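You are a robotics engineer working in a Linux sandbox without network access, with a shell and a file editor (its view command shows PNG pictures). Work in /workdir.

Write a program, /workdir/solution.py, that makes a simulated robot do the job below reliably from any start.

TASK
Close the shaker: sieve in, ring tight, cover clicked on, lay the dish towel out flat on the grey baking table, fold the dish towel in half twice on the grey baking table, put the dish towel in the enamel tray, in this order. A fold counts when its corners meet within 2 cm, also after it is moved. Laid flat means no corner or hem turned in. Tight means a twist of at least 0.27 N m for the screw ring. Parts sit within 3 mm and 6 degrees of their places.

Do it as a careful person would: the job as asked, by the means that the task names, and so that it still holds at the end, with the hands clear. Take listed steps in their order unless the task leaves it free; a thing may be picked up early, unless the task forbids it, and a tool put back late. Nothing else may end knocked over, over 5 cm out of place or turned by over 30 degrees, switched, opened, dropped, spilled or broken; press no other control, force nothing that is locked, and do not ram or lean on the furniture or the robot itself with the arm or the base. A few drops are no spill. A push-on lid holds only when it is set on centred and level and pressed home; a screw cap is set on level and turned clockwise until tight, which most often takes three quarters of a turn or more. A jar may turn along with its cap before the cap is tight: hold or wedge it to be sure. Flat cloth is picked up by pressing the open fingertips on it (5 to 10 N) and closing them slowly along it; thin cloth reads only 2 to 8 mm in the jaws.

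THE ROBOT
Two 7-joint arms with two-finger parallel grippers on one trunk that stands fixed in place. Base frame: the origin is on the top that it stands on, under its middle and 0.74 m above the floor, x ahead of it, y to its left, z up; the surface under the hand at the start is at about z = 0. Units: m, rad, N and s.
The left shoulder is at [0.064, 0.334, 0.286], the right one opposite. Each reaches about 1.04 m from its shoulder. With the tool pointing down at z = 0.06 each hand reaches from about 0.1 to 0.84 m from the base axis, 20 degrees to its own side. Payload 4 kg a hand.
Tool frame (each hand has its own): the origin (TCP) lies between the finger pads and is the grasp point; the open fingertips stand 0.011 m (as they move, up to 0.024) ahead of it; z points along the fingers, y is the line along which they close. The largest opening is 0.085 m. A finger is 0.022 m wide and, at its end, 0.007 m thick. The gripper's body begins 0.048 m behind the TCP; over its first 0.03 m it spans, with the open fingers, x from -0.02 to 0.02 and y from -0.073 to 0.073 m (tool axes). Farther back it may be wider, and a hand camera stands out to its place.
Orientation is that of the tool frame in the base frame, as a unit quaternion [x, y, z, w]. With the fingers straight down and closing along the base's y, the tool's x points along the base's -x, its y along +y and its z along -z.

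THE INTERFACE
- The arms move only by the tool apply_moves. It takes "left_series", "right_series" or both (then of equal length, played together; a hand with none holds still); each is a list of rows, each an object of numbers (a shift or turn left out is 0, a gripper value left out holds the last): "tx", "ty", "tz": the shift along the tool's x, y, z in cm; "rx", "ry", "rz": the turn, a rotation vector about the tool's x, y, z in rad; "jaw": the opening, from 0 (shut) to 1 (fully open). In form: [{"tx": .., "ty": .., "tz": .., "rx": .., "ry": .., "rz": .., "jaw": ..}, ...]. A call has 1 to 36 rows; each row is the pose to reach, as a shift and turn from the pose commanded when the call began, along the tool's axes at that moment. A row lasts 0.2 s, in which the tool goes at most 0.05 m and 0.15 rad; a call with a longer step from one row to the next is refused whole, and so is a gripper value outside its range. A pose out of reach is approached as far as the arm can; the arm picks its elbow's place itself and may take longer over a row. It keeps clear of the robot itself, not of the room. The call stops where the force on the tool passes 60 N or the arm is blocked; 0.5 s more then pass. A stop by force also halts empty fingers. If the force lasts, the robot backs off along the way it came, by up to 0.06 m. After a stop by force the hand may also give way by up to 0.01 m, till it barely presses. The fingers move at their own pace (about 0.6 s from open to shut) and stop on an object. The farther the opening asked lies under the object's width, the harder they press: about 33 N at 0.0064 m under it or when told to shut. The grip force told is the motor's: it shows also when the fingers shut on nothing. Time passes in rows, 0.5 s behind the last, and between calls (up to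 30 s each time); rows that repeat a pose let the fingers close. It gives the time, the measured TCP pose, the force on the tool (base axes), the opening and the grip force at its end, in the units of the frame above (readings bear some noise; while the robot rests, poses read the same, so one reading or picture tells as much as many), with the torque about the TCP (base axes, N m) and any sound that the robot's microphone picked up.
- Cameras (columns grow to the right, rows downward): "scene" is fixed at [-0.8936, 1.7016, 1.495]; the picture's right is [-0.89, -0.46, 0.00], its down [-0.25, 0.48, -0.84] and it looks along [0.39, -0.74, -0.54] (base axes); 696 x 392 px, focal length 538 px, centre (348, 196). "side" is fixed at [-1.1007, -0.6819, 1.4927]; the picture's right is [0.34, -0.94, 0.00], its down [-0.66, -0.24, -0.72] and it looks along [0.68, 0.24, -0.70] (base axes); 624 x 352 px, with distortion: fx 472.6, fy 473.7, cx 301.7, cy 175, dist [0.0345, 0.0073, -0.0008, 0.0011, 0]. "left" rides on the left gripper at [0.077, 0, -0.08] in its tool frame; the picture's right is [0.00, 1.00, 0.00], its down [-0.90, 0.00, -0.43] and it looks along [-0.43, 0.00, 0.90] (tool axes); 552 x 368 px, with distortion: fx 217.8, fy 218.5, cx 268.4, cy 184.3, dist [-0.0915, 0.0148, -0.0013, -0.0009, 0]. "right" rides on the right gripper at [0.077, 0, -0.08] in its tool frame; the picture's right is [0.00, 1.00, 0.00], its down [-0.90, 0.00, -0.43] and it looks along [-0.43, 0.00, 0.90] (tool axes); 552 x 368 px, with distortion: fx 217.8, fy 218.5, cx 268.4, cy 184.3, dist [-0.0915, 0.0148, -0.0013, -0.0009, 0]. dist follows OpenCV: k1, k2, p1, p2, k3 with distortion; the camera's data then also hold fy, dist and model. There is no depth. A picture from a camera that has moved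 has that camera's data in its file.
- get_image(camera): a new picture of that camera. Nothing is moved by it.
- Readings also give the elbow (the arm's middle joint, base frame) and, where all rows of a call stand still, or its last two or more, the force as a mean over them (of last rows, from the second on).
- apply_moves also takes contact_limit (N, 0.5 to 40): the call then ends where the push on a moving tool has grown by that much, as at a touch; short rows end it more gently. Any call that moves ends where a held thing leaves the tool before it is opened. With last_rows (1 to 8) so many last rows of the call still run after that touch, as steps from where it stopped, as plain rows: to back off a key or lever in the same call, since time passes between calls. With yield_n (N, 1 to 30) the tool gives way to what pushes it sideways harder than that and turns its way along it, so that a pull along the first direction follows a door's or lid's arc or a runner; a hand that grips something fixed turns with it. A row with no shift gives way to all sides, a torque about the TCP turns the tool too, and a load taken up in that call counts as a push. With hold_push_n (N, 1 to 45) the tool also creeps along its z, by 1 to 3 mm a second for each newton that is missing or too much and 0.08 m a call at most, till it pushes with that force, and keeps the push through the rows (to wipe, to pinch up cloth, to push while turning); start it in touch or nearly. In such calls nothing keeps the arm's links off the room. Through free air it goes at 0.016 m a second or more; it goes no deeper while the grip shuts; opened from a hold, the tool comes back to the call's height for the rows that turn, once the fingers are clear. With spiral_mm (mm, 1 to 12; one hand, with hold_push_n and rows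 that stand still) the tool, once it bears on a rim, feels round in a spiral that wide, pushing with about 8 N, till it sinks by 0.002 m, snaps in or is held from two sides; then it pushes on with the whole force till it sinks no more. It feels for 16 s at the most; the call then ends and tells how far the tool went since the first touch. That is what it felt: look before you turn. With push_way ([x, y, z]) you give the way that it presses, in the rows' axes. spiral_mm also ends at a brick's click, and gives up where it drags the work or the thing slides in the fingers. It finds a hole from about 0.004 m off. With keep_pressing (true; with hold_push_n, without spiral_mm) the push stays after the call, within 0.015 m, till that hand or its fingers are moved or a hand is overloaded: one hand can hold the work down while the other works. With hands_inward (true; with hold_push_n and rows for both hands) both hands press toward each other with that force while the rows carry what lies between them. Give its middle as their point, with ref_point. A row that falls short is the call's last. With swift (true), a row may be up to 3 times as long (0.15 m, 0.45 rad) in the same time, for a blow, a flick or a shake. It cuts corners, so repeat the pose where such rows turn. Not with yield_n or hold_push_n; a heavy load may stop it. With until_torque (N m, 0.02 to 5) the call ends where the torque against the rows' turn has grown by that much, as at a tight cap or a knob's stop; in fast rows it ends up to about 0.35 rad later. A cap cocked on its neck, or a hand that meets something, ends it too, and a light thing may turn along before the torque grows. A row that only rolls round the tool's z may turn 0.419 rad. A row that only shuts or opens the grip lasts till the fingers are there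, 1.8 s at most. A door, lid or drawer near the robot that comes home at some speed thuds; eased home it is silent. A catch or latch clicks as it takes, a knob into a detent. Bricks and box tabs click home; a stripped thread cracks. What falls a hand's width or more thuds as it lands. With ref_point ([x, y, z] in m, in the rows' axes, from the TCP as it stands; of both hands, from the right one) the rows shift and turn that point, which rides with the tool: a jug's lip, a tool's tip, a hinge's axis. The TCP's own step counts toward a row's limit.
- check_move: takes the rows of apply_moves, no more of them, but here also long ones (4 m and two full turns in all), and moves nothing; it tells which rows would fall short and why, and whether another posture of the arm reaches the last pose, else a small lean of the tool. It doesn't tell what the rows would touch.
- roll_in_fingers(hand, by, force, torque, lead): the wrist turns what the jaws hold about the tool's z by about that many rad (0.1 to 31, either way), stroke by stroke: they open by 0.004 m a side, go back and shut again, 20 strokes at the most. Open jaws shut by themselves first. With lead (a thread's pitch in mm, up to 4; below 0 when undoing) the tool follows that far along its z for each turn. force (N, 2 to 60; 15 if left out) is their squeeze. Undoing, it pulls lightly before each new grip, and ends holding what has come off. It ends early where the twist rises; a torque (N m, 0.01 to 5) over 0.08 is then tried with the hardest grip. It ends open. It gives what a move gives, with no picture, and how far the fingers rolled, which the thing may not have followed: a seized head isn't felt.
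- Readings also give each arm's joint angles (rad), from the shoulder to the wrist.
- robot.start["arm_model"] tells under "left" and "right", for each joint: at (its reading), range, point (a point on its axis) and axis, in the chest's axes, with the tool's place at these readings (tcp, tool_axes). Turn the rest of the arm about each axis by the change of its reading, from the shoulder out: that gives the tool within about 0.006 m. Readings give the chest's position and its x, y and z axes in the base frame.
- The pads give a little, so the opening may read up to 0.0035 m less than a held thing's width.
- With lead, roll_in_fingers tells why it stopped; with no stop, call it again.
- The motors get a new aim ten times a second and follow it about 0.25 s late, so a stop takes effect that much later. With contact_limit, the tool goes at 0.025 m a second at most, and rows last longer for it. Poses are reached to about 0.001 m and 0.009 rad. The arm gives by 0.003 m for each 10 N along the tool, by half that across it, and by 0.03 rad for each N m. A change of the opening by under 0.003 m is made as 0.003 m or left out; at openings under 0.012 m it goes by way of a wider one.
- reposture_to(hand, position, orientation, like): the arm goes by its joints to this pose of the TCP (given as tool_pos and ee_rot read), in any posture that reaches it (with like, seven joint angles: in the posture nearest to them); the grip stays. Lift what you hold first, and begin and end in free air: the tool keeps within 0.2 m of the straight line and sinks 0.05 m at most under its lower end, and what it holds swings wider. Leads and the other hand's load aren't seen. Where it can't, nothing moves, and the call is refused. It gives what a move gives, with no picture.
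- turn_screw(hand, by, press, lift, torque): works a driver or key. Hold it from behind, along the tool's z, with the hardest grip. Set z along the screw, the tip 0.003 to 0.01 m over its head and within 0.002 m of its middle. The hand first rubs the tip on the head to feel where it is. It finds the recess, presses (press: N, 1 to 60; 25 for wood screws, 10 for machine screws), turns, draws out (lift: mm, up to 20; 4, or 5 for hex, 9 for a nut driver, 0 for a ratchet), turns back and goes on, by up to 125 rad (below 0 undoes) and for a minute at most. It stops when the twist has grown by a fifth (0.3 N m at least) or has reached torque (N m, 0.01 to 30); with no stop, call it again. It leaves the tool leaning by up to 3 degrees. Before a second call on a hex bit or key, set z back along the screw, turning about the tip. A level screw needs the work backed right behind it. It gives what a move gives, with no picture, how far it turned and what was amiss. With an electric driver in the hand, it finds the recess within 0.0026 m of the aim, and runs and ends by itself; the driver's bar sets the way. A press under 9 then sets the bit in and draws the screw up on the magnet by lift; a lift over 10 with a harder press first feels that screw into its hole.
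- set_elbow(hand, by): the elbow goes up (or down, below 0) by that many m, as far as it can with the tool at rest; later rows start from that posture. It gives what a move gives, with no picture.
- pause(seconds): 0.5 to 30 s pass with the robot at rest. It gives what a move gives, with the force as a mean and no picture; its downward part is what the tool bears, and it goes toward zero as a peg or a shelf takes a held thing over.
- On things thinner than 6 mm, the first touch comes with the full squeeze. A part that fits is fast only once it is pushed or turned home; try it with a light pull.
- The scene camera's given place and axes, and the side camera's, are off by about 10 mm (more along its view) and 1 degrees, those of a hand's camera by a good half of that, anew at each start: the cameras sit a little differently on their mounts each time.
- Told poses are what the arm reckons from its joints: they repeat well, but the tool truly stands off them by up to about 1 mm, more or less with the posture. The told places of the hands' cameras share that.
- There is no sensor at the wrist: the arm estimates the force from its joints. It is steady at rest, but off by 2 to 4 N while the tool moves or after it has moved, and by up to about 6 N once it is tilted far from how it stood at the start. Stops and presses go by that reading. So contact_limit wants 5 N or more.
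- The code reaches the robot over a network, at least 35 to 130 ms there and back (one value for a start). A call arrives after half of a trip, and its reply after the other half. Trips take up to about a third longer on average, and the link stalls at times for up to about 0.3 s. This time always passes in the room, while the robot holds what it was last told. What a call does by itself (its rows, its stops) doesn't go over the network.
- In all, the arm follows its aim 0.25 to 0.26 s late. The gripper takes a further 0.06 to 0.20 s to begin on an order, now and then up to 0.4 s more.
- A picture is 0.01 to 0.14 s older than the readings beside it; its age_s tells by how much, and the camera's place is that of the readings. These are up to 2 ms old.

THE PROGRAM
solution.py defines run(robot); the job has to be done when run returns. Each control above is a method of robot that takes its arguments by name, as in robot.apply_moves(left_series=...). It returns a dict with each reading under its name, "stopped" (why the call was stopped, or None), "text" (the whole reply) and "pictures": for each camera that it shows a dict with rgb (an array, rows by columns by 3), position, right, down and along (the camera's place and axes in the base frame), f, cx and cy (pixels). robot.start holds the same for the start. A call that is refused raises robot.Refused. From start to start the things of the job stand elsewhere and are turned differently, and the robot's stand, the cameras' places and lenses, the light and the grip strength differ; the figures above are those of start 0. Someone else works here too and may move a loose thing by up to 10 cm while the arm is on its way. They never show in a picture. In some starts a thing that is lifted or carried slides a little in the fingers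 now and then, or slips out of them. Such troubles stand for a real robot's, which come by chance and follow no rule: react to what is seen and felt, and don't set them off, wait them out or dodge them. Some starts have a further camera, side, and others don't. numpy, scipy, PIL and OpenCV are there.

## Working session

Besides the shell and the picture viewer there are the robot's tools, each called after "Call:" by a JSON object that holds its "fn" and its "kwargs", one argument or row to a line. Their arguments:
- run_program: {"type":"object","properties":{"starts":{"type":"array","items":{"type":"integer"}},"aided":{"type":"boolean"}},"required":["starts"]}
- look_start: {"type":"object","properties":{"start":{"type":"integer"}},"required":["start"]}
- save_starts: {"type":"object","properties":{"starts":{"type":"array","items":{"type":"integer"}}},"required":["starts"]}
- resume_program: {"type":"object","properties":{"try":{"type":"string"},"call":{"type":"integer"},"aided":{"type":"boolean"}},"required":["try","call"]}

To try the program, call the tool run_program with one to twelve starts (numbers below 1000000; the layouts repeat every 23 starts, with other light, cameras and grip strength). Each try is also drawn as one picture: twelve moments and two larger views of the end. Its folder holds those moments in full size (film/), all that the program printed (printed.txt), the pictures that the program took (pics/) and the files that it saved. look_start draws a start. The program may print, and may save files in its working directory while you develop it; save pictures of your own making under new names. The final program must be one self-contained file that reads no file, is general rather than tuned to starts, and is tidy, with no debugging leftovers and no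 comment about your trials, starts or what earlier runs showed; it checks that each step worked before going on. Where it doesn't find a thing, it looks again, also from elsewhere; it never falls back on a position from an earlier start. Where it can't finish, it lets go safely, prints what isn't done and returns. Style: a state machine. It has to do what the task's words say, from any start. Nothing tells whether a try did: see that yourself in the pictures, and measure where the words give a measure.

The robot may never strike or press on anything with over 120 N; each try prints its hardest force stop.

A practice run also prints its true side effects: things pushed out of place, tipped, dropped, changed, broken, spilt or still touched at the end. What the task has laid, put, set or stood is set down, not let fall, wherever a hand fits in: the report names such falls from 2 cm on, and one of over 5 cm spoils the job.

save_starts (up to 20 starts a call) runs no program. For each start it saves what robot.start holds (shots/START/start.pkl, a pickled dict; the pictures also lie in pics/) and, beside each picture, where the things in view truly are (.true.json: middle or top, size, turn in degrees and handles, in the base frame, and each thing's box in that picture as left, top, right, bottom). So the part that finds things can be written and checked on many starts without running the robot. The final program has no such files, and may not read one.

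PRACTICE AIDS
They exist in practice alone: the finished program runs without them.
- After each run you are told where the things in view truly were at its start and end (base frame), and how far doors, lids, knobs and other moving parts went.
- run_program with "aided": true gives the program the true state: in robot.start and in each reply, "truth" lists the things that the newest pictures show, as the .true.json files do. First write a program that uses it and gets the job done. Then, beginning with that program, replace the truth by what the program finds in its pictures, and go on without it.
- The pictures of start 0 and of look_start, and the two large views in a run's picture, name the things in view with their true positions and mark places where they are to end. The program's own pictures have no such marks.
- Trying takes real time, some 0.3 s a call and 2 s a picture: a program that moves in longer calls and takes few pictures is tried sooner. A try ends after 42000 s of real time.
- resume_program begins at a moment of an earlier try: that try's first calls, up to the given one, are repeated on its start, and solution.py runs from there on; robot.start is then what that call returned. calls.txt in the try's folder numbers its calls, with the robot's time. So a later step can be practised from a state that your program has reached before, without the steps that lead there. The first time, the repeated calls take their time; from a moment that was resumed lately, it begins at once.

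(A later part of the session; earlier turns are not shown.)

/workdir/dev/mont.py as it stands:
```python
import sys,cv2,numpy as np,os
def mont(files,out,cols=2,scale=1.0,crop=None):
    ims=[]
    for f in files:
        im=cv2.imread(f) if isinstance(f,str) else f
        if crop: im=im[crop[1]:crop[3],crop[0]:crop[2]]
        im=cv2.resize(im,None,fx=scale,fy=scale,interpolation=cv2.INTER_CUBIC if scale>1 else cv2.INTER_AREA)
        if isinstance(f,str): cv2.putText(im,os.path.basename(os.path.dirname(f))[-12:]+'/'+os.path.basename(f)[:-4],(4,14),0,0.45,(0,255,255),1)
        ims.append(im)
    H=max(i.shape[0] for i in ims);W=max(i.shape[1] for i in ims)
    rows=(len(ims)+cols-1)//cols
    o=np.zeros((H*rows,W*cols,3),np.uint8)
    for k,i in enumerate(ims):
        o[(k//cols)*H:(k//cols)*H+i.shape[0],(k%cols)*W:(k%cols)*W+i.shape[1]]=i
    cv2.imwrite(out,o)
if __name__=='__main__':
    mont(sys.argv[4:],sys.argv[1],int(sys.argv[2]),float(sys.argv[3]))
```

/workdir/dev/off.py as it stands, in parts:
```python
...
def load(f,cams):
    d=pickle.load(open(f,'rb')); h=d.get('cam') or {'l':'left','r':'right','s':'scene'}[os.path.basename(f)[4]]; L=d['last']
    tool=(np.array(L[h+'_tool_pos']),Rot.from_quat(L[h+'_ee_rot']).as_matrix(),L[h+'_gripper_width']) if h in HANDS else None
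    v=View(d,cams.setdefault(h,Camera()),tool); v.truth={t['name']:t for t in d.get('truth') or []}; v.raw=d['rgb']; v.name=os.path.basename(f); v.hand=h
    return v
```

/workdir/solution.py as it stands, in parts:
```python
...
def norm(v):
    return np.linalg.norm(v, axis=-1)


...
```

```bash
cd /workdir && sed -n '/^def run/,$p' runs/007_start0/solution.py; echo ------; sed -n '/^def run/,$p' runs/008_start0/solution.py; echo -----; sed -n '/^def run/,$p' runs/009_start0/solution.py; echo ----; sed -n '/^def run/,$p' runs/021_start0/solution.py; sed -n '150,200p' dev/lib2.py
```

```text
def run(robot):
    b=Bot(robot)
    oc=b.corners(); m=np.array(b.thing('dish towel')['centre'])
    c=oc[0]; d=unit((m-c)[:2]); g=c[:2]+d*0.015
    b.jump('left',[0.42,0.3,0.3],inward('left',0.5))
    b.jump('right',[0.40,-0.25,0.25],down(PI-0.5,0))
    b.pic('right','heap')
    b.pinch(w=0.04,bias=0.8,right=(g,math.atan2(d[1],d[0])))
    b.go({'right':A([*g,0.15],jaw=0)},{'right':A([0.35,-0.15,0.42],inward('right',1.0)),'left':look('left')},{'right':hang('right')})
    up,lo='right','left'
    for k in range(3):
        L=lowest(b,lo); b.say('length',L); s=SG[lo]
        if L>0.555 or k==2: break
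        b.go({lo:A([0.40,s*0.10,0.33],inward(lo,0.7)),up:A([0.40,-s*0.14,0.36],inward(up,0.9))},{up:A(jaw=1)},{lo:A([0.35,s*0.1,0.48],inward(lo,1.1)),up:A([0.38,-s*0.25,0.28],inward(up,1.3))},{lo:hang(lo),up:look(up)})
        up,lo=lo,up
    s=SG[lo]
    b.go({lo:A([0.40,s*0.12,0.28],inward(lo,1.1)),up:A([0.36,-s*0.22,0.55],inward(up,1.3))},{h:A([0.5,SG[h]*(L/2-0.005),0.36],inward(h,0.7)) for h in SG})
    b.pic('left','diag');b.pic('right','diag');b.pic('side','diag')
    b.go({h:A([0.62,SG[h]*(L/2-0.005),0.30]) for h in SG},{h:A([0.55,SG[h]*(L/2-0.005),0.2]) for h in SG},{h:A([0.36,SG[h]*(L/2-0.005),0.05],inward(h,0.3)) for h in SG})
    b.pic('left','laid');b.pic('right','laid');b.pic('side','laid')
------
def run(robot):
    b=Bot(robot); b.pic('scene')
    b.go({'right':A(jaw=0.6)},{'right':A([0.38,-0.3,0.14])},{'right':A([0.50,-0.16,0.25],inward('right',0.0))})
    b.pic('right','top')
    oc=b.corners(); B=oc[3][:2]; e=unit(oc[2][:2]-B); n=np.array([-e[1],e[0]])
    if n@(oc[0][:2]-B)<0: n=-n
    g=B+e*0.012+n*0.006; R=down(math.atan2(e[1],e[0])); w=0.04
    b.go({'right':A([*g,0.08],R,w/0.085)}); b.pic('right','above')
    b.go({'right':A([*g,tip_ahead(w)+0.004])})
    b.raw(right_series=[{}]*3+[{'jaw':0.3}],hold_push_n=7); b.pic('right','half')
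    b.raw(right_series=[{'jaw':0.15}],hold_push_n=7); b.pic('right','more')
    b.raw(right_series=[{'jaw':0.0}],hold_push_n=7); b.pic('right','shut')
    b.go({'right':A([*g,0.07],jaw=0)}); b.pic('right','up')
    S=0.21; y0=-0.05
    b.go({'right':A([0.55,-0.15,0.2]),'left':A([0.45,0.2,0.2])},{h:A([0.55,y0+SG[h]*S,0.40],inward(h,0.6)) for h in SG})
    b.pic('left','hang'); b.pic('right','hang');b.pic('side','hang')
    b.go({h:A([0.65,y0+SG[h]*S,0.34]) for h in SG},{h:A([0.56,y0+SG[h]*S,0.22]) for h in SG},{h:A([0.36,y0+SG[h]*S,0.06],inward(h,0.1)) for h in SG},{h:A([0.32,y0+SG[h]*S,0.035],inward(h,0.0)) for h in SG})
    b.pic('left','laid'); b.pic('right','laid')
    b.go({h:A(jaw=0.4) for h in SG},{h:A([0.31,y0+SG[h]*(S+0.01),0.08]) for h in SG})
    b.pic('left','free'); b.pic('right','free')
    b.go({'left':A([0.42,0.35,0.25],jaw=1),'right':A([0.48,-0.12,0.3],down(PI/2,0.44),1)})
    b.pic('right','top')
-----
def run(robot):
    b=Bot(robot); b.pic('scene')
    S=0.212; y0=0.0
    b.go({h:A([0.645,y0+SG[h]*S,0.36],inward(h,0.5)) for h in SG})
    b.go({h:A([0.645,y0+SG[h]*S,0.32]) for h in SG},{h:A([0.55,y0+SG[h]*S,0.19]) for h in SG},{h:A([0.38,y0+SG[h]*S,0.06],inward(h,0.1)) for h in SG},{h:A([0.33,y0+SG[h]*S,0.032],inward(h,0.0)) for h in SG})
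    b.pic('left','laid'); b.pic('right','laid')
    b.go({h:A(jaw=0.3) for h in SG},{h:A() for h in SG})
    b.pic('left','open'); b.pic('right','open')
    b.go({h:A([0.325,y0+SG[h]*(S+0.005),0.09]) for h in SG})
    b.pic('left','free'); b.pic('right','free')
    b.go({h:A([0.48,SG[h]*0.22,0.25],inward(h,0.0),1) for h in SG})
    b.pic('right','top'); b.pic('left','top')
----
def run(robot):
    b=Bot(robot); Z=np.array([0,0,1.])
    S={h:b.pose(h) for h in SG}; p,R=S['right']; w=0.07
    b.go({'right':A(p+Z*0.008)},{'right':A(jaw=w/0.085),'left':A(S['left'][0]+Z*0.02,jaw=0),'rows':2},{'right':A(p+R[:,2]*(0.024-tip_ahead(w))+Z*0.002)}); b.snap('open')
    b.raw(right_series=[{}]*2+[{'jaw':j} for j in (0.7,0.58,0.46,0.34,0.22,0.1,0)],hold_push_n=8); b.snap('shut2')
    S={h:b.pose(h) for h in SG}; m=sum(p for p,_ in S.values())/2; u=S['left'][0]-S['right'][0]; a=math.atan2(u[1],u[0])
    at=lambda x,y,z,a=0,k=1:{h:A(np.array([x,y,z])+rz(a)@(S[h][0]-m)*[1,1,k],rz(a)@S[h][1],0) for h in SG}
    t=PI/2-a
    b.go(at(m[0],m[1],0.27),at(0.645,0,0.27,t),soft=4); b.snap('apex2')
    b.go(*[at(x,0,z,t) for x,z in((0.57,0.225),(0.50,0.175),(0.41,0.09),(0.37,0.06))],at(0.345,0,0.04,t,0.2),soft=3); b.snap('end2')
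    b.go({h:A(jaw=0.35) for h in SG},{h:A() for h in SG})
    b.go({h:A(b.pose(h)[0]+[-0.03,0,0.05]) for h in SG},{'left':A([0.42,0.2,0.18],inward('left',0.3),1),'right':A([0.42,-0.06,0.18],down(1.5*PI,0.3),1)}); b.snap('top2'); b.gaps('fold2')
            x=R[h][:,0]; low=-np.sign(x[2])*x*0.011*min(1,abs(x[2])/0.1)
            P[h]=G[h]+Z*z-R[h][:,2]*tip_ahead(w)-low
        b.go(*([via] if via else []),{h:A(P[h]+Z*0.05,R[h],w/0.085) for h in G},{h:A(P[h]) for h in G})
        js=list(np.arange(w/0.085-0.12,0.1,-0.12))+[0]
        b.raw(**{h+'_series':[{}]*3+[{'jaw':float(j)} for j in js] for h in G},hold_push_n=push)
        S={h:b.pose(h) for h in G}; mid=sum(p for p,_ in S.values())/2
        return lambda x,y,z,a=0,k=1:{h:A(np.array([x,y,z])+rz(a)@(S[h][0]-mid)*k,rz(a)@S[h][1],0) for h in G},mid
```

View /workdir/runs/007_start0/film.png

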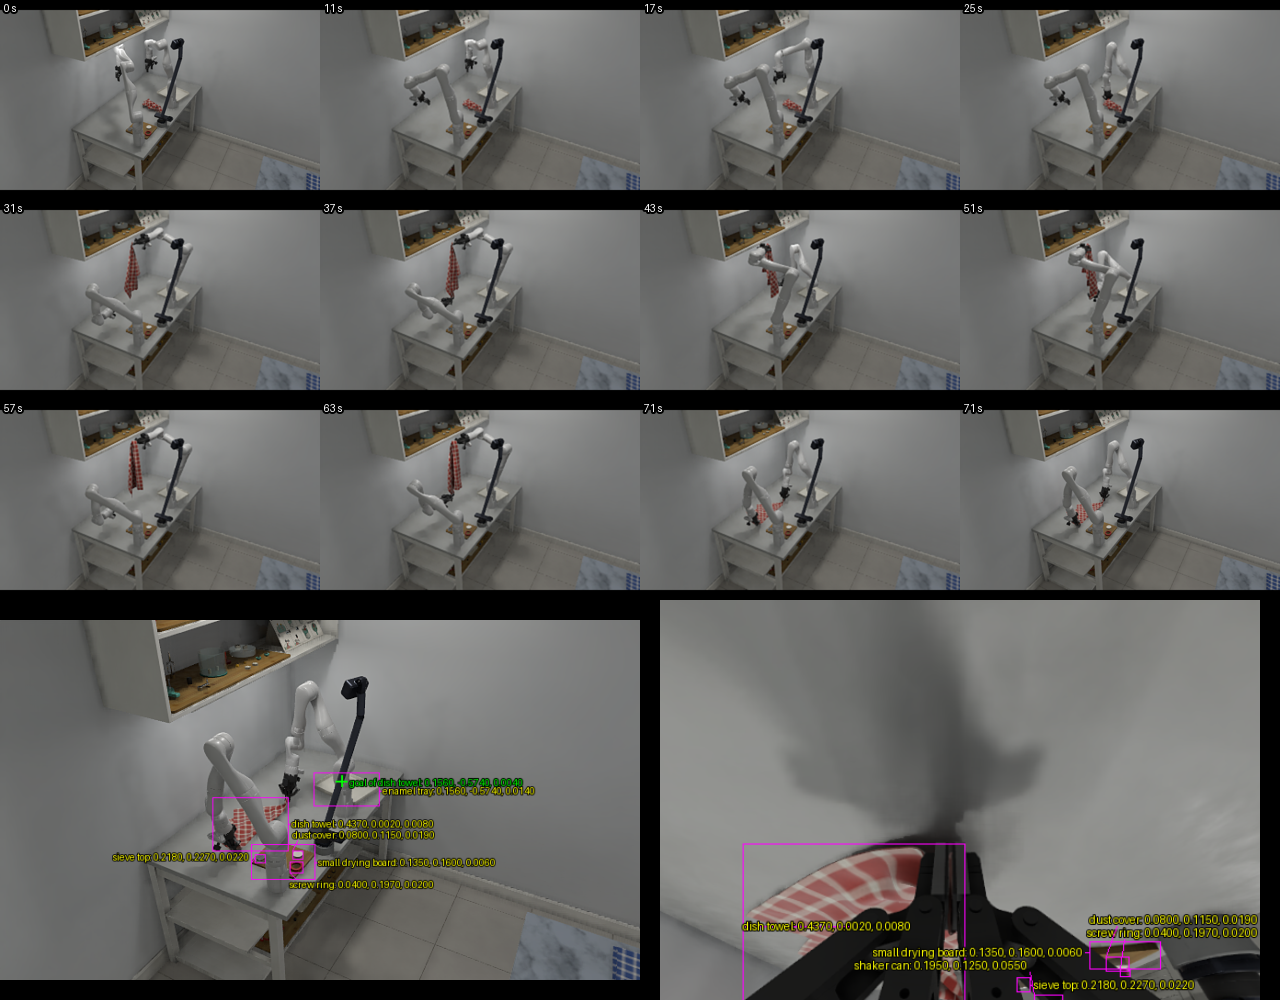

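```bash
cd /workdir && sed -n '/^def hang/,/^def run/p' runs/007_start0/solution.py; sed -n '/^def lowest/,/^def run/p' runs/007_start0/solution.py | head -30; grep -h "pic " runs/007_start0/log.txt | cut -c1-230 | tail -8;  grep -h "pic " runs/007_start2/log.txt | cut -c1-230 | tail -6; python3 dev/mont.py v/m.png 3 0.8 runs/007_start0/p003rheap.png runs/007_start0/p007lfar.png runs/007_start0/p031ldiag.png runs/007_start0/p033sdiag.png runs/008_start0/p003rtop.png runs/009_start0/p013rtop.png runs/019_start0/p015rtop1.png runs/021_start0/p016rtop2.png runs/007_start2/p0*laid.png
```

```text
def hang(h): return A([X,SG[h]*0.06,ZH],inward(h,1.5,0.3))
def look(h): return A([0.36,SG[h]*0.17,0.24],inward(h))
def lowest(b,h):
    s=SG[h]
    b.pic(h,'far')
    oc=b.corners(); c=oc[np.argmin(oc[:,2])]
    b.go({h:A([c[0]+0.09,c[1]+s*0.10,c[2]+0.06],inward(h,1.57,-0.3))}); b.pic(h,'side')
    R=inward(h,1.65,-0.2)
    b.go({h:A(c+[0,0,0.018]-R[:,2]*0.07,R)}); b.pic(h,'near')
    oc=b.corners(); c=oc[np.argmin(oc[:,2])]
    b.go({h:A(c+[0,0,0.016]-R[:,2]*0.004),'step':0.025},{h:A(jaw=0)})
    b.pic(h,'got')
    return np.linalg.norm(b.pose('left')[0]-b.pose('right')[0])
def run(robot):
def lowest(b,h):
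    s=SG[h]
    b.pic(h,'far')
    oc=b.corners(); c=oc[np.argmin(oc[:,2])]
    b.go({h:A([c[0]+0.09,c[1]+s*0.10,c[2]+0.06],inward(h,1.57,-0.3))}); b.pic(h,'side')
    R=inward(h,1.65,-0.2)
    b.go({h:A(c+[0,0,0.018]-R[:,2]*0.07,R)}); b.pic(h,'near')
    oc=b.corners(); c=oc[np.argmin(oc[:,2])]
    b.go({h:A(c+[0,0,0.016]-R[:,2]*0.004),'step':0.025},{h:A(jaw=0)})
    b.pic(h,'got')
    return np.linalg.norm(b.pose('left')[0]-b.pose('right')[0])
def run(robot):
27 pic p027lnear {'top_z': 0.789, 'own_corners': [[0.308, -0.065, 0.739], [0.244, -0.045, 0.336], [0.327, 0.004, 0.234], [0.262, -0.008, 0.503]], 'lies_open': 0.07}
29 pic p029lgot {'top_z': 0.789, 'own_corners': [[0.308, -0.065, 0.739], [0.24, -0.04, 0.337], [0.326, 0.003, 0.235], [0.261, -0.005, 0.503]], 'lies_open': 0.08}
31 pic p031ldiag {'top_z': 0.38, 'own_corners': [[0.5, -0.27, 0.35], [0.473, 0.089, 0.088], [0.501, 0.262, 0.348], [0.493, -0.08, 0.098]], 'lies_open': 0.23}
32 pic p032rdiag {'top_z': 0.38, 'own_corners': [[0.5, -0.27, 0.35], [0.468, 0.09, 0.089], [0.501, 0.262, 0.348], [0.491, -0.079, 0.098]], 'lies_open': 0.23}
33 pic p033sdiag {'top_z': 0.38, 'own_corners': [[0.5, -0.27, 0.35], [0.475, 0.091, 0.087], [0.501, 0.262, 0.348], [0.493, -0.079, 0.098]], 'lies_open': 0.23}
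35 pic p035llaid {'top_z': 0.067, 'own_corners': [[0.36, -0.272, 0.045], [0.621, 0.086, 0.001], [0.358, 0.265, 0.044], [0.604, -0.081, 0.002]], 'lies_open': 0.54}
36 pic p036rlaid {'top_z': 0.067, 'own_corners': [[0.36, -0.272, 0.045], [0.621, 0.086, 0.001], [0.358, 0.265, 0.044], [0.604, -0.081, 0.002]], 'lies_open': 0.54}
37 pic p037slaid {'top_z': 0.067, 'own_corners': [[0.36, -0.272, 0.045], [0.621, 0.086, 0.001], [0.358, 0.265, 0.044], [0.604, -0.081, 0.002]], 'lies_open': 0.54}
31 pic p031ldiag {'top_z': 0.383, 'own_corners': [[0.476, -0.133, 0.129], [0.5, 0.257, 0.348], [0.533, 0.134, 0.065], [0.501, -0.233, 0.323]], 'lies_open': 0.26}
32 pic p032rdiag {'top_z': 0.383, 'own_corners': [[0.476, -0.134, 0.129], [0.5, 0.257, 0.348], [0.525, 0.133, 0.065], [0.501, -0.233, 0.323]], 'lies_open': 0.25}
33 pic p033sdiag {'top_z': 0.383, 'own_corners': [[0.474, -0.134, 0.129], [0.5, 0.257, 0.349], [0.519, 0.133, 0.065], [0.501, -0.233, 0.323]], 'lies_open': 0.25}
35 pic p035llaid {'top_z': 0.069, 'own_corners': [[0.555, -0.142, 0.001], [0.361, 0.26, 0.044], [0.653, 0.131, 0.001], [0.359, -0.248, 0.012]], 'lies_open': 0.56}
36 pic p036rlaid {'top_z': 0.069, 'own_corners': [[0.555, -0.142, 0.001], [0.361, 0.26, 0.044], [0.653, 0.131, 0.001], [0.359, -0.248, 0.012]], 'lies_open': 0.56}
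37 pic p037slaid {'top_z': 0.069, 'own_corners': [[0.555, -0.142, 0.001], [0.361, 0.26, 0.044], [0.653, 0.131, 0.001], [0.359, -0.248, 0.012]], 'lies_open': 0.56}
```

View /workdir/v/m.png

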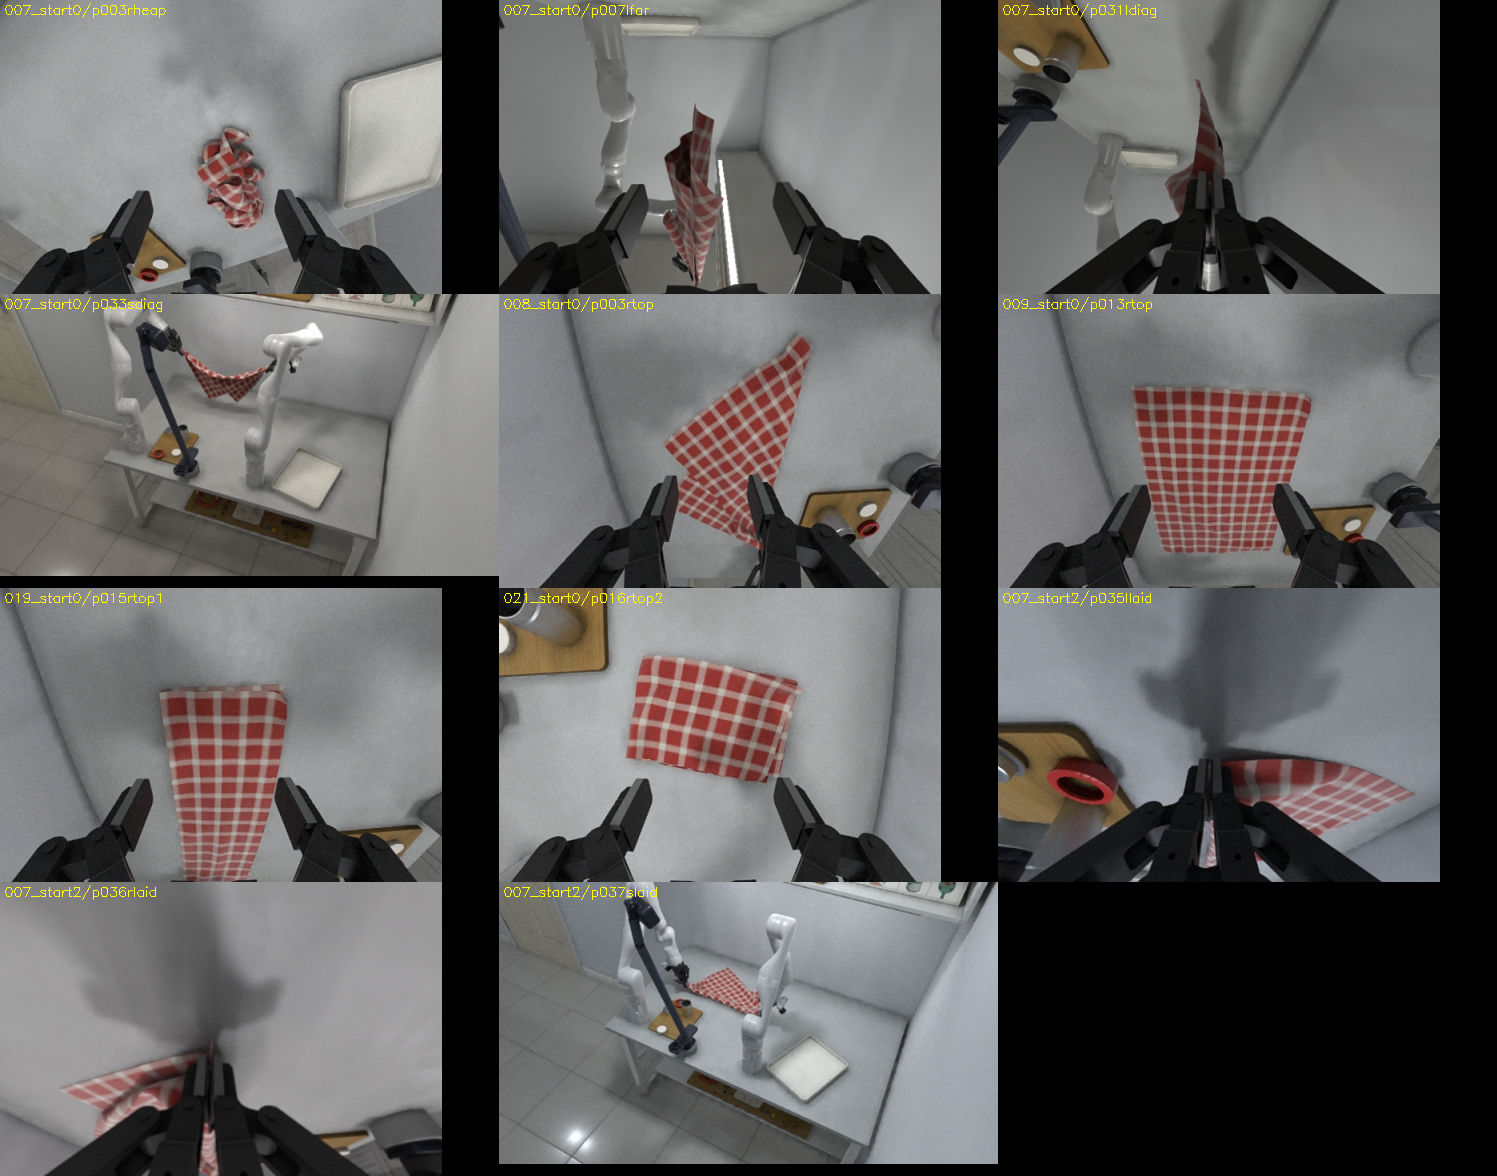

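```bash
cd /workdir && python3 - <<'E'
import json,glob,numpy as np
for s in range(23):
    T={}
    for f in glob.glob(f'shots/{s}/pics/*.true.json'):
        for t in json.load(open(f))['things']: T[t['name']]=t
    t=T['dish towel']; c=np.array(t['corners'])[:,:2]; e=T['enamel tray']
    i=c[:,0].argmax(); d=np.linalg.norm(c-[0.06,-0.33],axis=1)
    print(s,t['centre'],'xmax',c[i],'d %.2f'%d[i],'far',c[d.argmax()],'%.2f'%d.max(),'tray',e['centre'][:2],e['yaw'])
E
for r in 009 019 016 021 032; do echo == $r; grep -hE "pic .*top|GAPS" runs/${r}_start0/log.txt | cut -c1-220 | tail -4; done; sed -n '/^def run/,$p' runs/019_start0/solution.py;  sed -n '/^def run/,$p' runs/016_start0/solution.py; sed -n '/^def run/,$p' runs/018_start0/solution.py
```

```text
0 [0.241, -0.214, 0.027] xmax [ 0.339 -0.291] d 0.28 far [ 0.323 -0.165] 0.31 tray [0.156, -0.574] -103.0
1 [0.198, -0.257, 0.027] xmax [ 0.316 -0.307] d 0.26 far [ 0.316 -0.307] 0.26 tray [0.174, -0.555] -91.0
2 [0.242, -0.225, 0.029] xmax [ 0.372 -0.271] d 0.32 far [ 0.372 -0.271] 0.32 tray [0.171, -0.57] -112.0
3 [0.156, -0.186, 0.025] xmax [ 0.276 -0.206] d 0.25 far [ 0.064 -0.074] 0.26 tray [0.129, -0.594] -90.0
4 [0.194, -0.237, 0.025] xmax [ 0.305 -0.248] d 0.26 far [ 0.305 -0.248] 0.26 tray [0.133, -0.55] -100.0
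== 009
10 pic p010lfree {'top_z': 0.013, 'own_corners': [[0.627, -0.261, 0.001], [0.637, 0.233, 0.001], [0.301, 0.244, 0.001], [0.291, -0.233, 0.013]], 'lies_open': 1.0}
11 pic p011rfree {'top_z': 0.013, 'own_corners': [[0.627, -0.261, 0.001], [0.637, 0.233, 0.001], [0.301, 0.244, 0.001], [0.291, -0.233, 0.013]], 'lies_open': 1.0}
13 pic p013rtop {'top_z': 0.013, 'own_corners': [[0.627, -0.261, 0.001], [0.637, 0.233, 0.001], [0.301, 0.244, 0.001], [0.291, -0.233, 0.013]], 'lies_open': 1.0}
14 pic p014ltop {'top_z': 0.013, 'own_corners': [[0.627, -0.261, 0.001], [0.637, 0.233, 0.001], [0.301, 0.244, 0.001], [0.291, -0.233, 0.013]], 'lies_open': 1.0}
== 019
25 pic p025rend2 {'top_z': 0.041, 'own_corners': [[0.566, -0.073, 0.003], [0.56, -0.075, 0.001], [0.535, -0.099, 0.001], [0.519, -0.101, 0.011]], 'lies_open': 0.24}
28 pic p028ltop2 {'top_z': 0.029, 'own_corners': [[0.566, -0.072, 0.003], [0.56, -0.075, 0.001], [0.535, -0.099, 0.001], [0.519, -0.101, 0.011]], 'lies_open': 0.27}
29 pic p029rtop2 {'top_z': 0.029, 'own_corners': [[0.566, -0.072, 0.003], [0.56, -0.075, 0.001], [0.535, -0.099, 0.001], [0.519, -0.101, 0.011]], 'lies_open': 0.27}
GAPS fold2 {'01': [6, 3], '32': [-16, -2], '03': [47, 29], '12': [25, 24], '02': [31, 27], '13': [41, 26]}
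== 016
14 pic p014lend {'top_z': 0.045, 'own_corners': [[0.548, 0.101, 0.001], [0.513, 0.107, 0.001], [0.533, 0.098, 0.001], [0.54, 0.07, 0.001]], 'lies_open': 0.24}
15 pic p015rend {'top_z': 0.045, 'own_corners': [[0.548, 0.102, 0.001], [0.513, 0.107, 0.001], [0.533, 0.098, 0.001], [0.54, 0.07, 0.001]], 'lies_open': 0.24}
18 pic p018ltop {'top_z': 0.023, 'own_corners': [[0.548, 0.101, 0.001], [0.514, 0.107, 0.001], [0.533, 0.098, 0.001], [0.541, 0.07, 0.001]], 'lies_open': 0.26}
19 pic p019rtop {'top_z': 0.023, 'own_corners': [[0.548, 0.101, 0.001], [0.514, 0.107, 0.001], [0.533, 0.098, 0.001], [0.541, 0.07, 0.001]], 'lies_open': 0.26}
== 021
12 pic p012rend2 {'top_z': 0.067, 'own_corners': [[0.527, -0.116, 0.005], [0.531, -0.114, 0.001], [0.51, -0.127, 0.001], [0.495, -0.119, 0.016]], 'lies_open': 0.22}
15 pic p015ltop2 {'top_z': 0.033, 'own_corners': [[0.528, -0.117, 0.005], [0.532, -0.114, 0.001], [0.511, -0.128, 0.001], [0.496, -0.12, 0.016]], 'lies_open': 0.26}
16 pic p016rtop2 {'top_z': 0.033, 'own_corners': [[0.528, -0.117, 0.005], [0.532, -0.114, 0.001], [0.511, -0.128, 0.001], [0.496, -0.12, 0.016]], 'lies_open': 0.26}
GAPS fold2 {'01': [-4, -3], '32': [-15, 8], '03': [32, 3], '12': [21, 14], '02': [17, 11], '13': [36, 6]}
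== 032
GAPS up (361 -295 1) (621 88 1) (449 213 192) (555 -157 169) 01:462 32:385 03:291 12:285 02:549 13:304 0.44
GAPS laid (587 -253 1) (635 236 1) (329 230 30) (329 -223 8) 01:491 32:453 03:259 12:307 02:548 13:551 0.83
GAPS spread (586 -253 1) (635 236 1) (315 227 28) (354 -221 4) 01:491 32:450 03:234 12:321 02:551 13:536 0.82
GAPS free (586 -253 1) (635 236 1) (294 225 7) (350 -227 13) 01:491 32:455 03:237 12:341 02:560 13:543 0.85
def run(robot):
    b=Bot(robot); b.pic('scene'); c=b.corners(); c[:,2]=0; Z=np.array([0,0,1.])
    c[3]=c[0]+c[2]-c[1]
    l,r=(c[1]+c[2])/2,(c[0]+c[3])/2; u=unit(l-r); a=math.atan2(u[1],u[0]); v=np.cross(u,Z)
    R={'left':down(a+PI,-0.2),'right':down(a,-0.2)}
    at,m=b.grip2({'left':l-u*0.010-v*0.002,'right':r+u*0.010-v*0.002},R,0.045,7); b.snap('shut1')
    t=PI/2-a; k=0.995
    b.go(at(m[0],m[1],0.205,0,k),at(0.30,0,0.205,t,k),soft=4); b.snap('apex1')
    b.go(*[at(x,0,z,t,k) for x,z in((0.375,0.165),(0.44,0.12),(0.52,0.06),(0.555,0.036))],soft=3); b.snap('end1')
    b.go({h:A(jaw=0.35) for h in SG},{h:A() for h in SG})
    b.go({h:A(b.pose(h)[0]+[0.015,0,0.05]) for h in SG},{h:A([0.5,SG[h]*0.2,0.15],inward(h,0),1) for h in SG}); b.snap('top1'); b.gaps('fold1')
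    c=b.corners(); c[:,2]=0
    l,r=c[1],c[0]; v=unit(l-r); u=np.cross(v,Z); a=math.atan2(u[1],u[0]); hem=(l+r)/2-v*0.004
    inner=max((c[0]+c[1])@u/2,c[2]@u)-hem@u
    R={'left':down(a+PI,-0.15),'right':down(a+PI,0.4)}
    at,m=b.grip2({'left':hem+u*0.148,'right':hem+u*(inner+0.012)},R,0.065,9,z=0.006,via={'left':A([0.54,0.12,0.13],R['left']),'right':A([0.41,-0.12,0.13],R['right'])}); b.snap('shut2')
    t=PI/2-a; k=1
    b.go(at(m[0],m[1],0.275),at(0.645,0,0.275,t),soft=4); b.snap('apex2')
    b.go(*[at(x,0,z,t) for x,z in((0.57,0.23),(0.50,0.18),(0.41,0.095),(0.36,0.055),(0.335,0.038))],soft=3); b.snap('end2')
    b.go({h:A(jaw=0.35) for h in SG},{h:A() for h in SG})
    b.go({h:A(b.pose(h)[0]+[-0.012,0,0.05]) for h in SG},{'left':A([0.42,0.2,0.18],inward('left',0.3),1),'right':A([0.42,-0.06,0.18],down(1.5*PI,0.3),1)}); b.snap('top2'); b.gaps('fold2')
def run(robot):
    b=Bot(robot); b.pic('scene'); c=b.corners(); c[:,2]=0; Z=np.array([0,0,1.])
    e=unit(c[1]+c[2]-c[0]-c[3]); u=np.array([e[1],-e[0],0]); hem=c.mean(0); w=0.075
    G={'left':hem-u*0.022,'right':hem-u*0.145}; yaw=math.atan2(u[1],u[0])+PI
    PT={'left':-0.15,'right':0.5}; R={h:down(yaw,PT[h]) for h in G}
    def snap(n):
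        for h in G: b.pic(h,n)
    b.go({'left':A([0.5,0.15,0.15],R['left']),'right':A([0.38,-0.15,0.15],R['right'])},{h:A(G[h]+Z*0.07,R[h],w/0.085) for h in G},{h:A(G[h]+Z*0.022) for h in G})
    b.raw(**{h+'_series':[{}]*3+[{'jaw':j} for j in (0.75,0.65,0.55,0.45,0.35,0.25,0.15,0)] for h in G},hold_push_n=9); snap('shut')
    mid=(G['left']+G['right'])/2
    def at(p,a): return {h:A(np.array(p)+rz(a)@(G[h]-mid)*0.98,down(yaw+a,PT[h]),0) for h in G}
    b.go(at(mid+Z*0.15,0)); snap('half')
    b.go(at(mid+Z*0.30,0),at([0.56,0,0.30],PI/2)); snap('apex'); b.pic('side','apex')
    b.go(at([0.57,0,0.27],PI/2),at([0.555,0,0.235],PI/2),at([0.45,0,0.12],PI/2),at([0.36,0,0.05],PI/2),at([0.335,0,0.038],PI/2)); snap('end')
    b.go({h:A(jaw=0.35) for h in G},{h:A() for h in G})
    b.go({h:A(b.pose(h)[0]+[-0.02,0,0.05]) for h in G},{'left':A([0.45,0.25,0.2],jaw=1),'right':A([0.45,-0.03,0.2],jaw=1)}); snap('top')
def run(robot):
    b=Bot(robot); b.pic('scene'); c=b.corners(); c[:,2]=0; Z=np.array([0,0,1.])
    c[3]=c[0]+c[2]-c[1]; o=unit([-1,-1,0])
    b.go({'right':A(c[3]-o*0.06+Z*0.07,down(PI-0.3,-0.2),0)},{'right':A(c[3]-o*0.05+Z*0.029)},{'right':A(c[3]+o*0.015+Z*0.029),'step':0.02},{'right':A(c[3]+Z*0.12)}); b.pic('right','smooth')
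    c=b.corners(); c[:,2]=0; c[3]=c[0]+c[2]-c[1]
    far,near=(c[0]+c[1])/2,(c[2]+c[3])/2; u=unit(far-near); a=math.atan2(u[1],u[0]); v=np.cross(Z,u)
    R={'left':down(a+PI,0.15),'right':down(a+PI,0.3)}
    at,m=b.grip2({'left':far-u*0.02,'right':near+u*0.008},R,0.06,8,via={'left':A([0.55,0.1,0.15],R['left']),'right':A([0.33,-0.1,0.12],R['right'])}); b.snap('shut1')
    t=PI/2-a
    b.go(at(m[0],m[1],0.29),at(0.62,0,0.29,t)); b.snap('apex1')
    b.go(at(0.63,0,0.275,t),at(0.60,0,0.235,t),at(0.47,0,0.12,t),at(0.38,0,0.055,t),at(0.33,0,0.036,t)); b.snap('end1')
    b.go({h:A(jaw=0.35) for h in SG},{h:A() for h in SG})
    b.go({h:A(b.pose(h)[0]+[-0.015,0,0.05]) for h in SG},{'left':A([0.43,0.12,0.2],down(PI*1.25,0),1),'right':A([0.40,-0.14,0.2],down(PI*1.25,0.3),1)}); b.snap('top1'); b.gaps('fold1')
    c=b.corners(); c[:,2]=0
    l,r=(c[1]+c[0])/2,(c[2]+c[3])/2; v=unit(l-r); u=np.cross(v,Z); a=math.atan2(u[1],u[0]); hem=(l+r)/2
    inner=min((c[0]+c[3])@u,(c[1]+c[2])@u)/2-hem@u
    R={'left':down(a+PI,-0.15),'right':down(a+PI,0.3)}
    at,m=b.grip2({'left':hem+u*(inner-0.012),'right':hem-u*0.232},R,0.07,9,z=0.006); b.snap('shut2')
    t=PI/2-a
    b.go(at(m[0],m[1],0.21),at(0.27,-0.08,0.21,t)); b.snap('apex2')
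    b.go(at(0.19,-0.08,0.2,t));b.go(at(0.22,-0.08,0.155,t),at(0.32,-0.08,0.08,t),at(0.37,-0.08,0.05,t),at(0.41,-0.08,0.038,t)); b.snap('end2')
    b.go({h:A(jaw=0.35) for h in SG},{h:A() for h in SG})
    b.go({h:A(b.pose(h)[0]+[0.012,0,0.05]) for h in SG},{'left':A([0.36,0.12,0.2],inward('left',0),1),'right':A([0.36,-0.14,0.2],down(1.5*PI,0.2),1)}); b.snap('top2'); b.gaps('fold2')Traceback (most recent call last):
  File "<stdin>", line 6, in <module>
KeyError: 'enamel tray'
```

```bash
cd /workdir && python3 - <<'E'
import json,glob,numpy as np
for s in range(23):
    T={}
    for f in glob.glob(f'shots/{s}/pics/*.true.json'):
        for t in json.load(open(f))['things']: T[t['name']]=t
    t=T['dish towel']; c=np.array(t['corners'])[:,:2]; e=T.get('enamel tray') or {'centre':T.get('towel tray',{}).get('top',[0,0]),'yaw':None}
    i=c[:,0].argmax(); d=np.linalg.norm(c-[0.06,-0.33],axis=1)
    print(s,t['centre'][:2],'xmax',c[i],'d %.2f'%d[i],'far',c[d.argmax()],'%.2f'%d.max(),'tray',e['centre'][:2],e['yaw'])
E
```

```text
0 [0.241, -0.214] xmax [ 0.339 -0.291] d 0.28 far [ 0.323 -0.165] 0.31 tray [0.156, -0.574] -103.0
1 [0.198, -0.257] xmax [ 0.316 -0.307] d 0.26 far [ 0.316 -0.307] 0.26 tray [0.174, -0.555] -91.0
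2 [0.242, -0.225] xmax [ 0.372 -0.271] d 0.32 far [ 0.372 -0.271] 0.32 tray [0.171, -0.57] -112.0
3 [0.156, -0.186] xmax [ 0.276 -0.206] d 0.25 far [ 0.064 -0.074] 0.26 tray [0.129, -0.594] -90.0
4 [0.194, -0.237] xmax [ 0.305 -0.248] d 0.26 far [ 0.305 -0.248] 0.26 tray [0.133, -0.55] -100.0
5 [0.148, -0.19] xmax [ 0.255 -0.183] d 0.24 far [ 0.255 -0.183] 0.24 tray [0.142, -0.667] None
6 [0.157, -0.206] xmax [ 0.269 -0.211] d 0.24 far [ 0.269 -0.211] 0.24 tray [0.133, -0.656] -70.0
7 [0.235, -0.193] xmax [ 0.341 -0.18 ] d 0.32 far [ 0.341 -0.18 ] 0.32 tray [0.185, -0.639] -97.0
8 [0.173, -0.23] xmax [ 0.298 -0.296] d 0.24 far [ 0.298 -0.296] 0.24 tray [0.124, -0.642] None
9 [0.192, -0.187] xmax [ 0.328 -0.2  ] d 0.30 far [ 0.328 -0.2  ] 0.30 tray [0.172, -0.652] -71.0
10 [0.215, -0.18] xmax [ 0.324 -0.186] d 0.30 far [ 0.324 -0.186] 0.30 tray [0.129, -0.595] None
11 [0.235, -0.176] xmax [ 0.338 -0.182] d 0.31 far [ 0.338 -0.182] 0.31 tray [0.138, -0.6] -111.0
12 [0.217, -0.214] xmax [ 0.331 -0.269] d 0.28 far [ 0.331 -0.269] 0.28 tray [0.125, -0.637] None
13 [0.21, -0.258] xmax [ 0.323 -0.257] d 0.27 far [ 0.323 -0.257] 0.27 tray [0.177, -0.62] -79.0
14 [0.195, -0.155] xmax [ 0.308 -0.232] d 0.27 far [ 0.308 -0.232] 0.27 tray [0.105, -0.662] None
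15 [0.218, -0.209] xmax [ 0.345 -0.265] d 0.29 far [ 0.345 -0.265] 0.29 tray [0.149, -0.6] -98.0
16 [0.158, -0.199] xmax [ 0.263 -0.191] d 0.25 far [ 0.263 -0.191] 0.25 tray [0.158, -0.66] -68.0
17 [0.151, -0.221] xmax [ 0.262 -0.182] d 0.25 far [ 0.262 -0.182] 0.25 tray [0.176, -0.661] None
18 [0.236, -0.25] xmax [ 0.343 -0.241] d 0.30 far [ 0.343 -0.241] 0.30 tray [0.133, -0.56] -91.0
19 [0.122, -0.193] xmax [ 0.241 -0.251] d 0.20 far [ 0.017 -0.091] 0.24 tray [0.115, -0.653] None
20 [0.23, -0.211] xmax [ 0.34  -0.167] d 0.32 far [ 0.34  -0.167] 0.32 tray [0.138, -0.641] -85.0
21 [0.18, -0.188] xmax [ 0.313 -0.217] d 0.28 far [ 0.313 -0.217] 0.28 tray [0.182, -0.64] -63.0
22 [0.222, -0.136] xmax [ 0.338 -0.206] d 0.30 far [ 0.338 -0.206] 0.30 tray [0.166, -0.661] None
```

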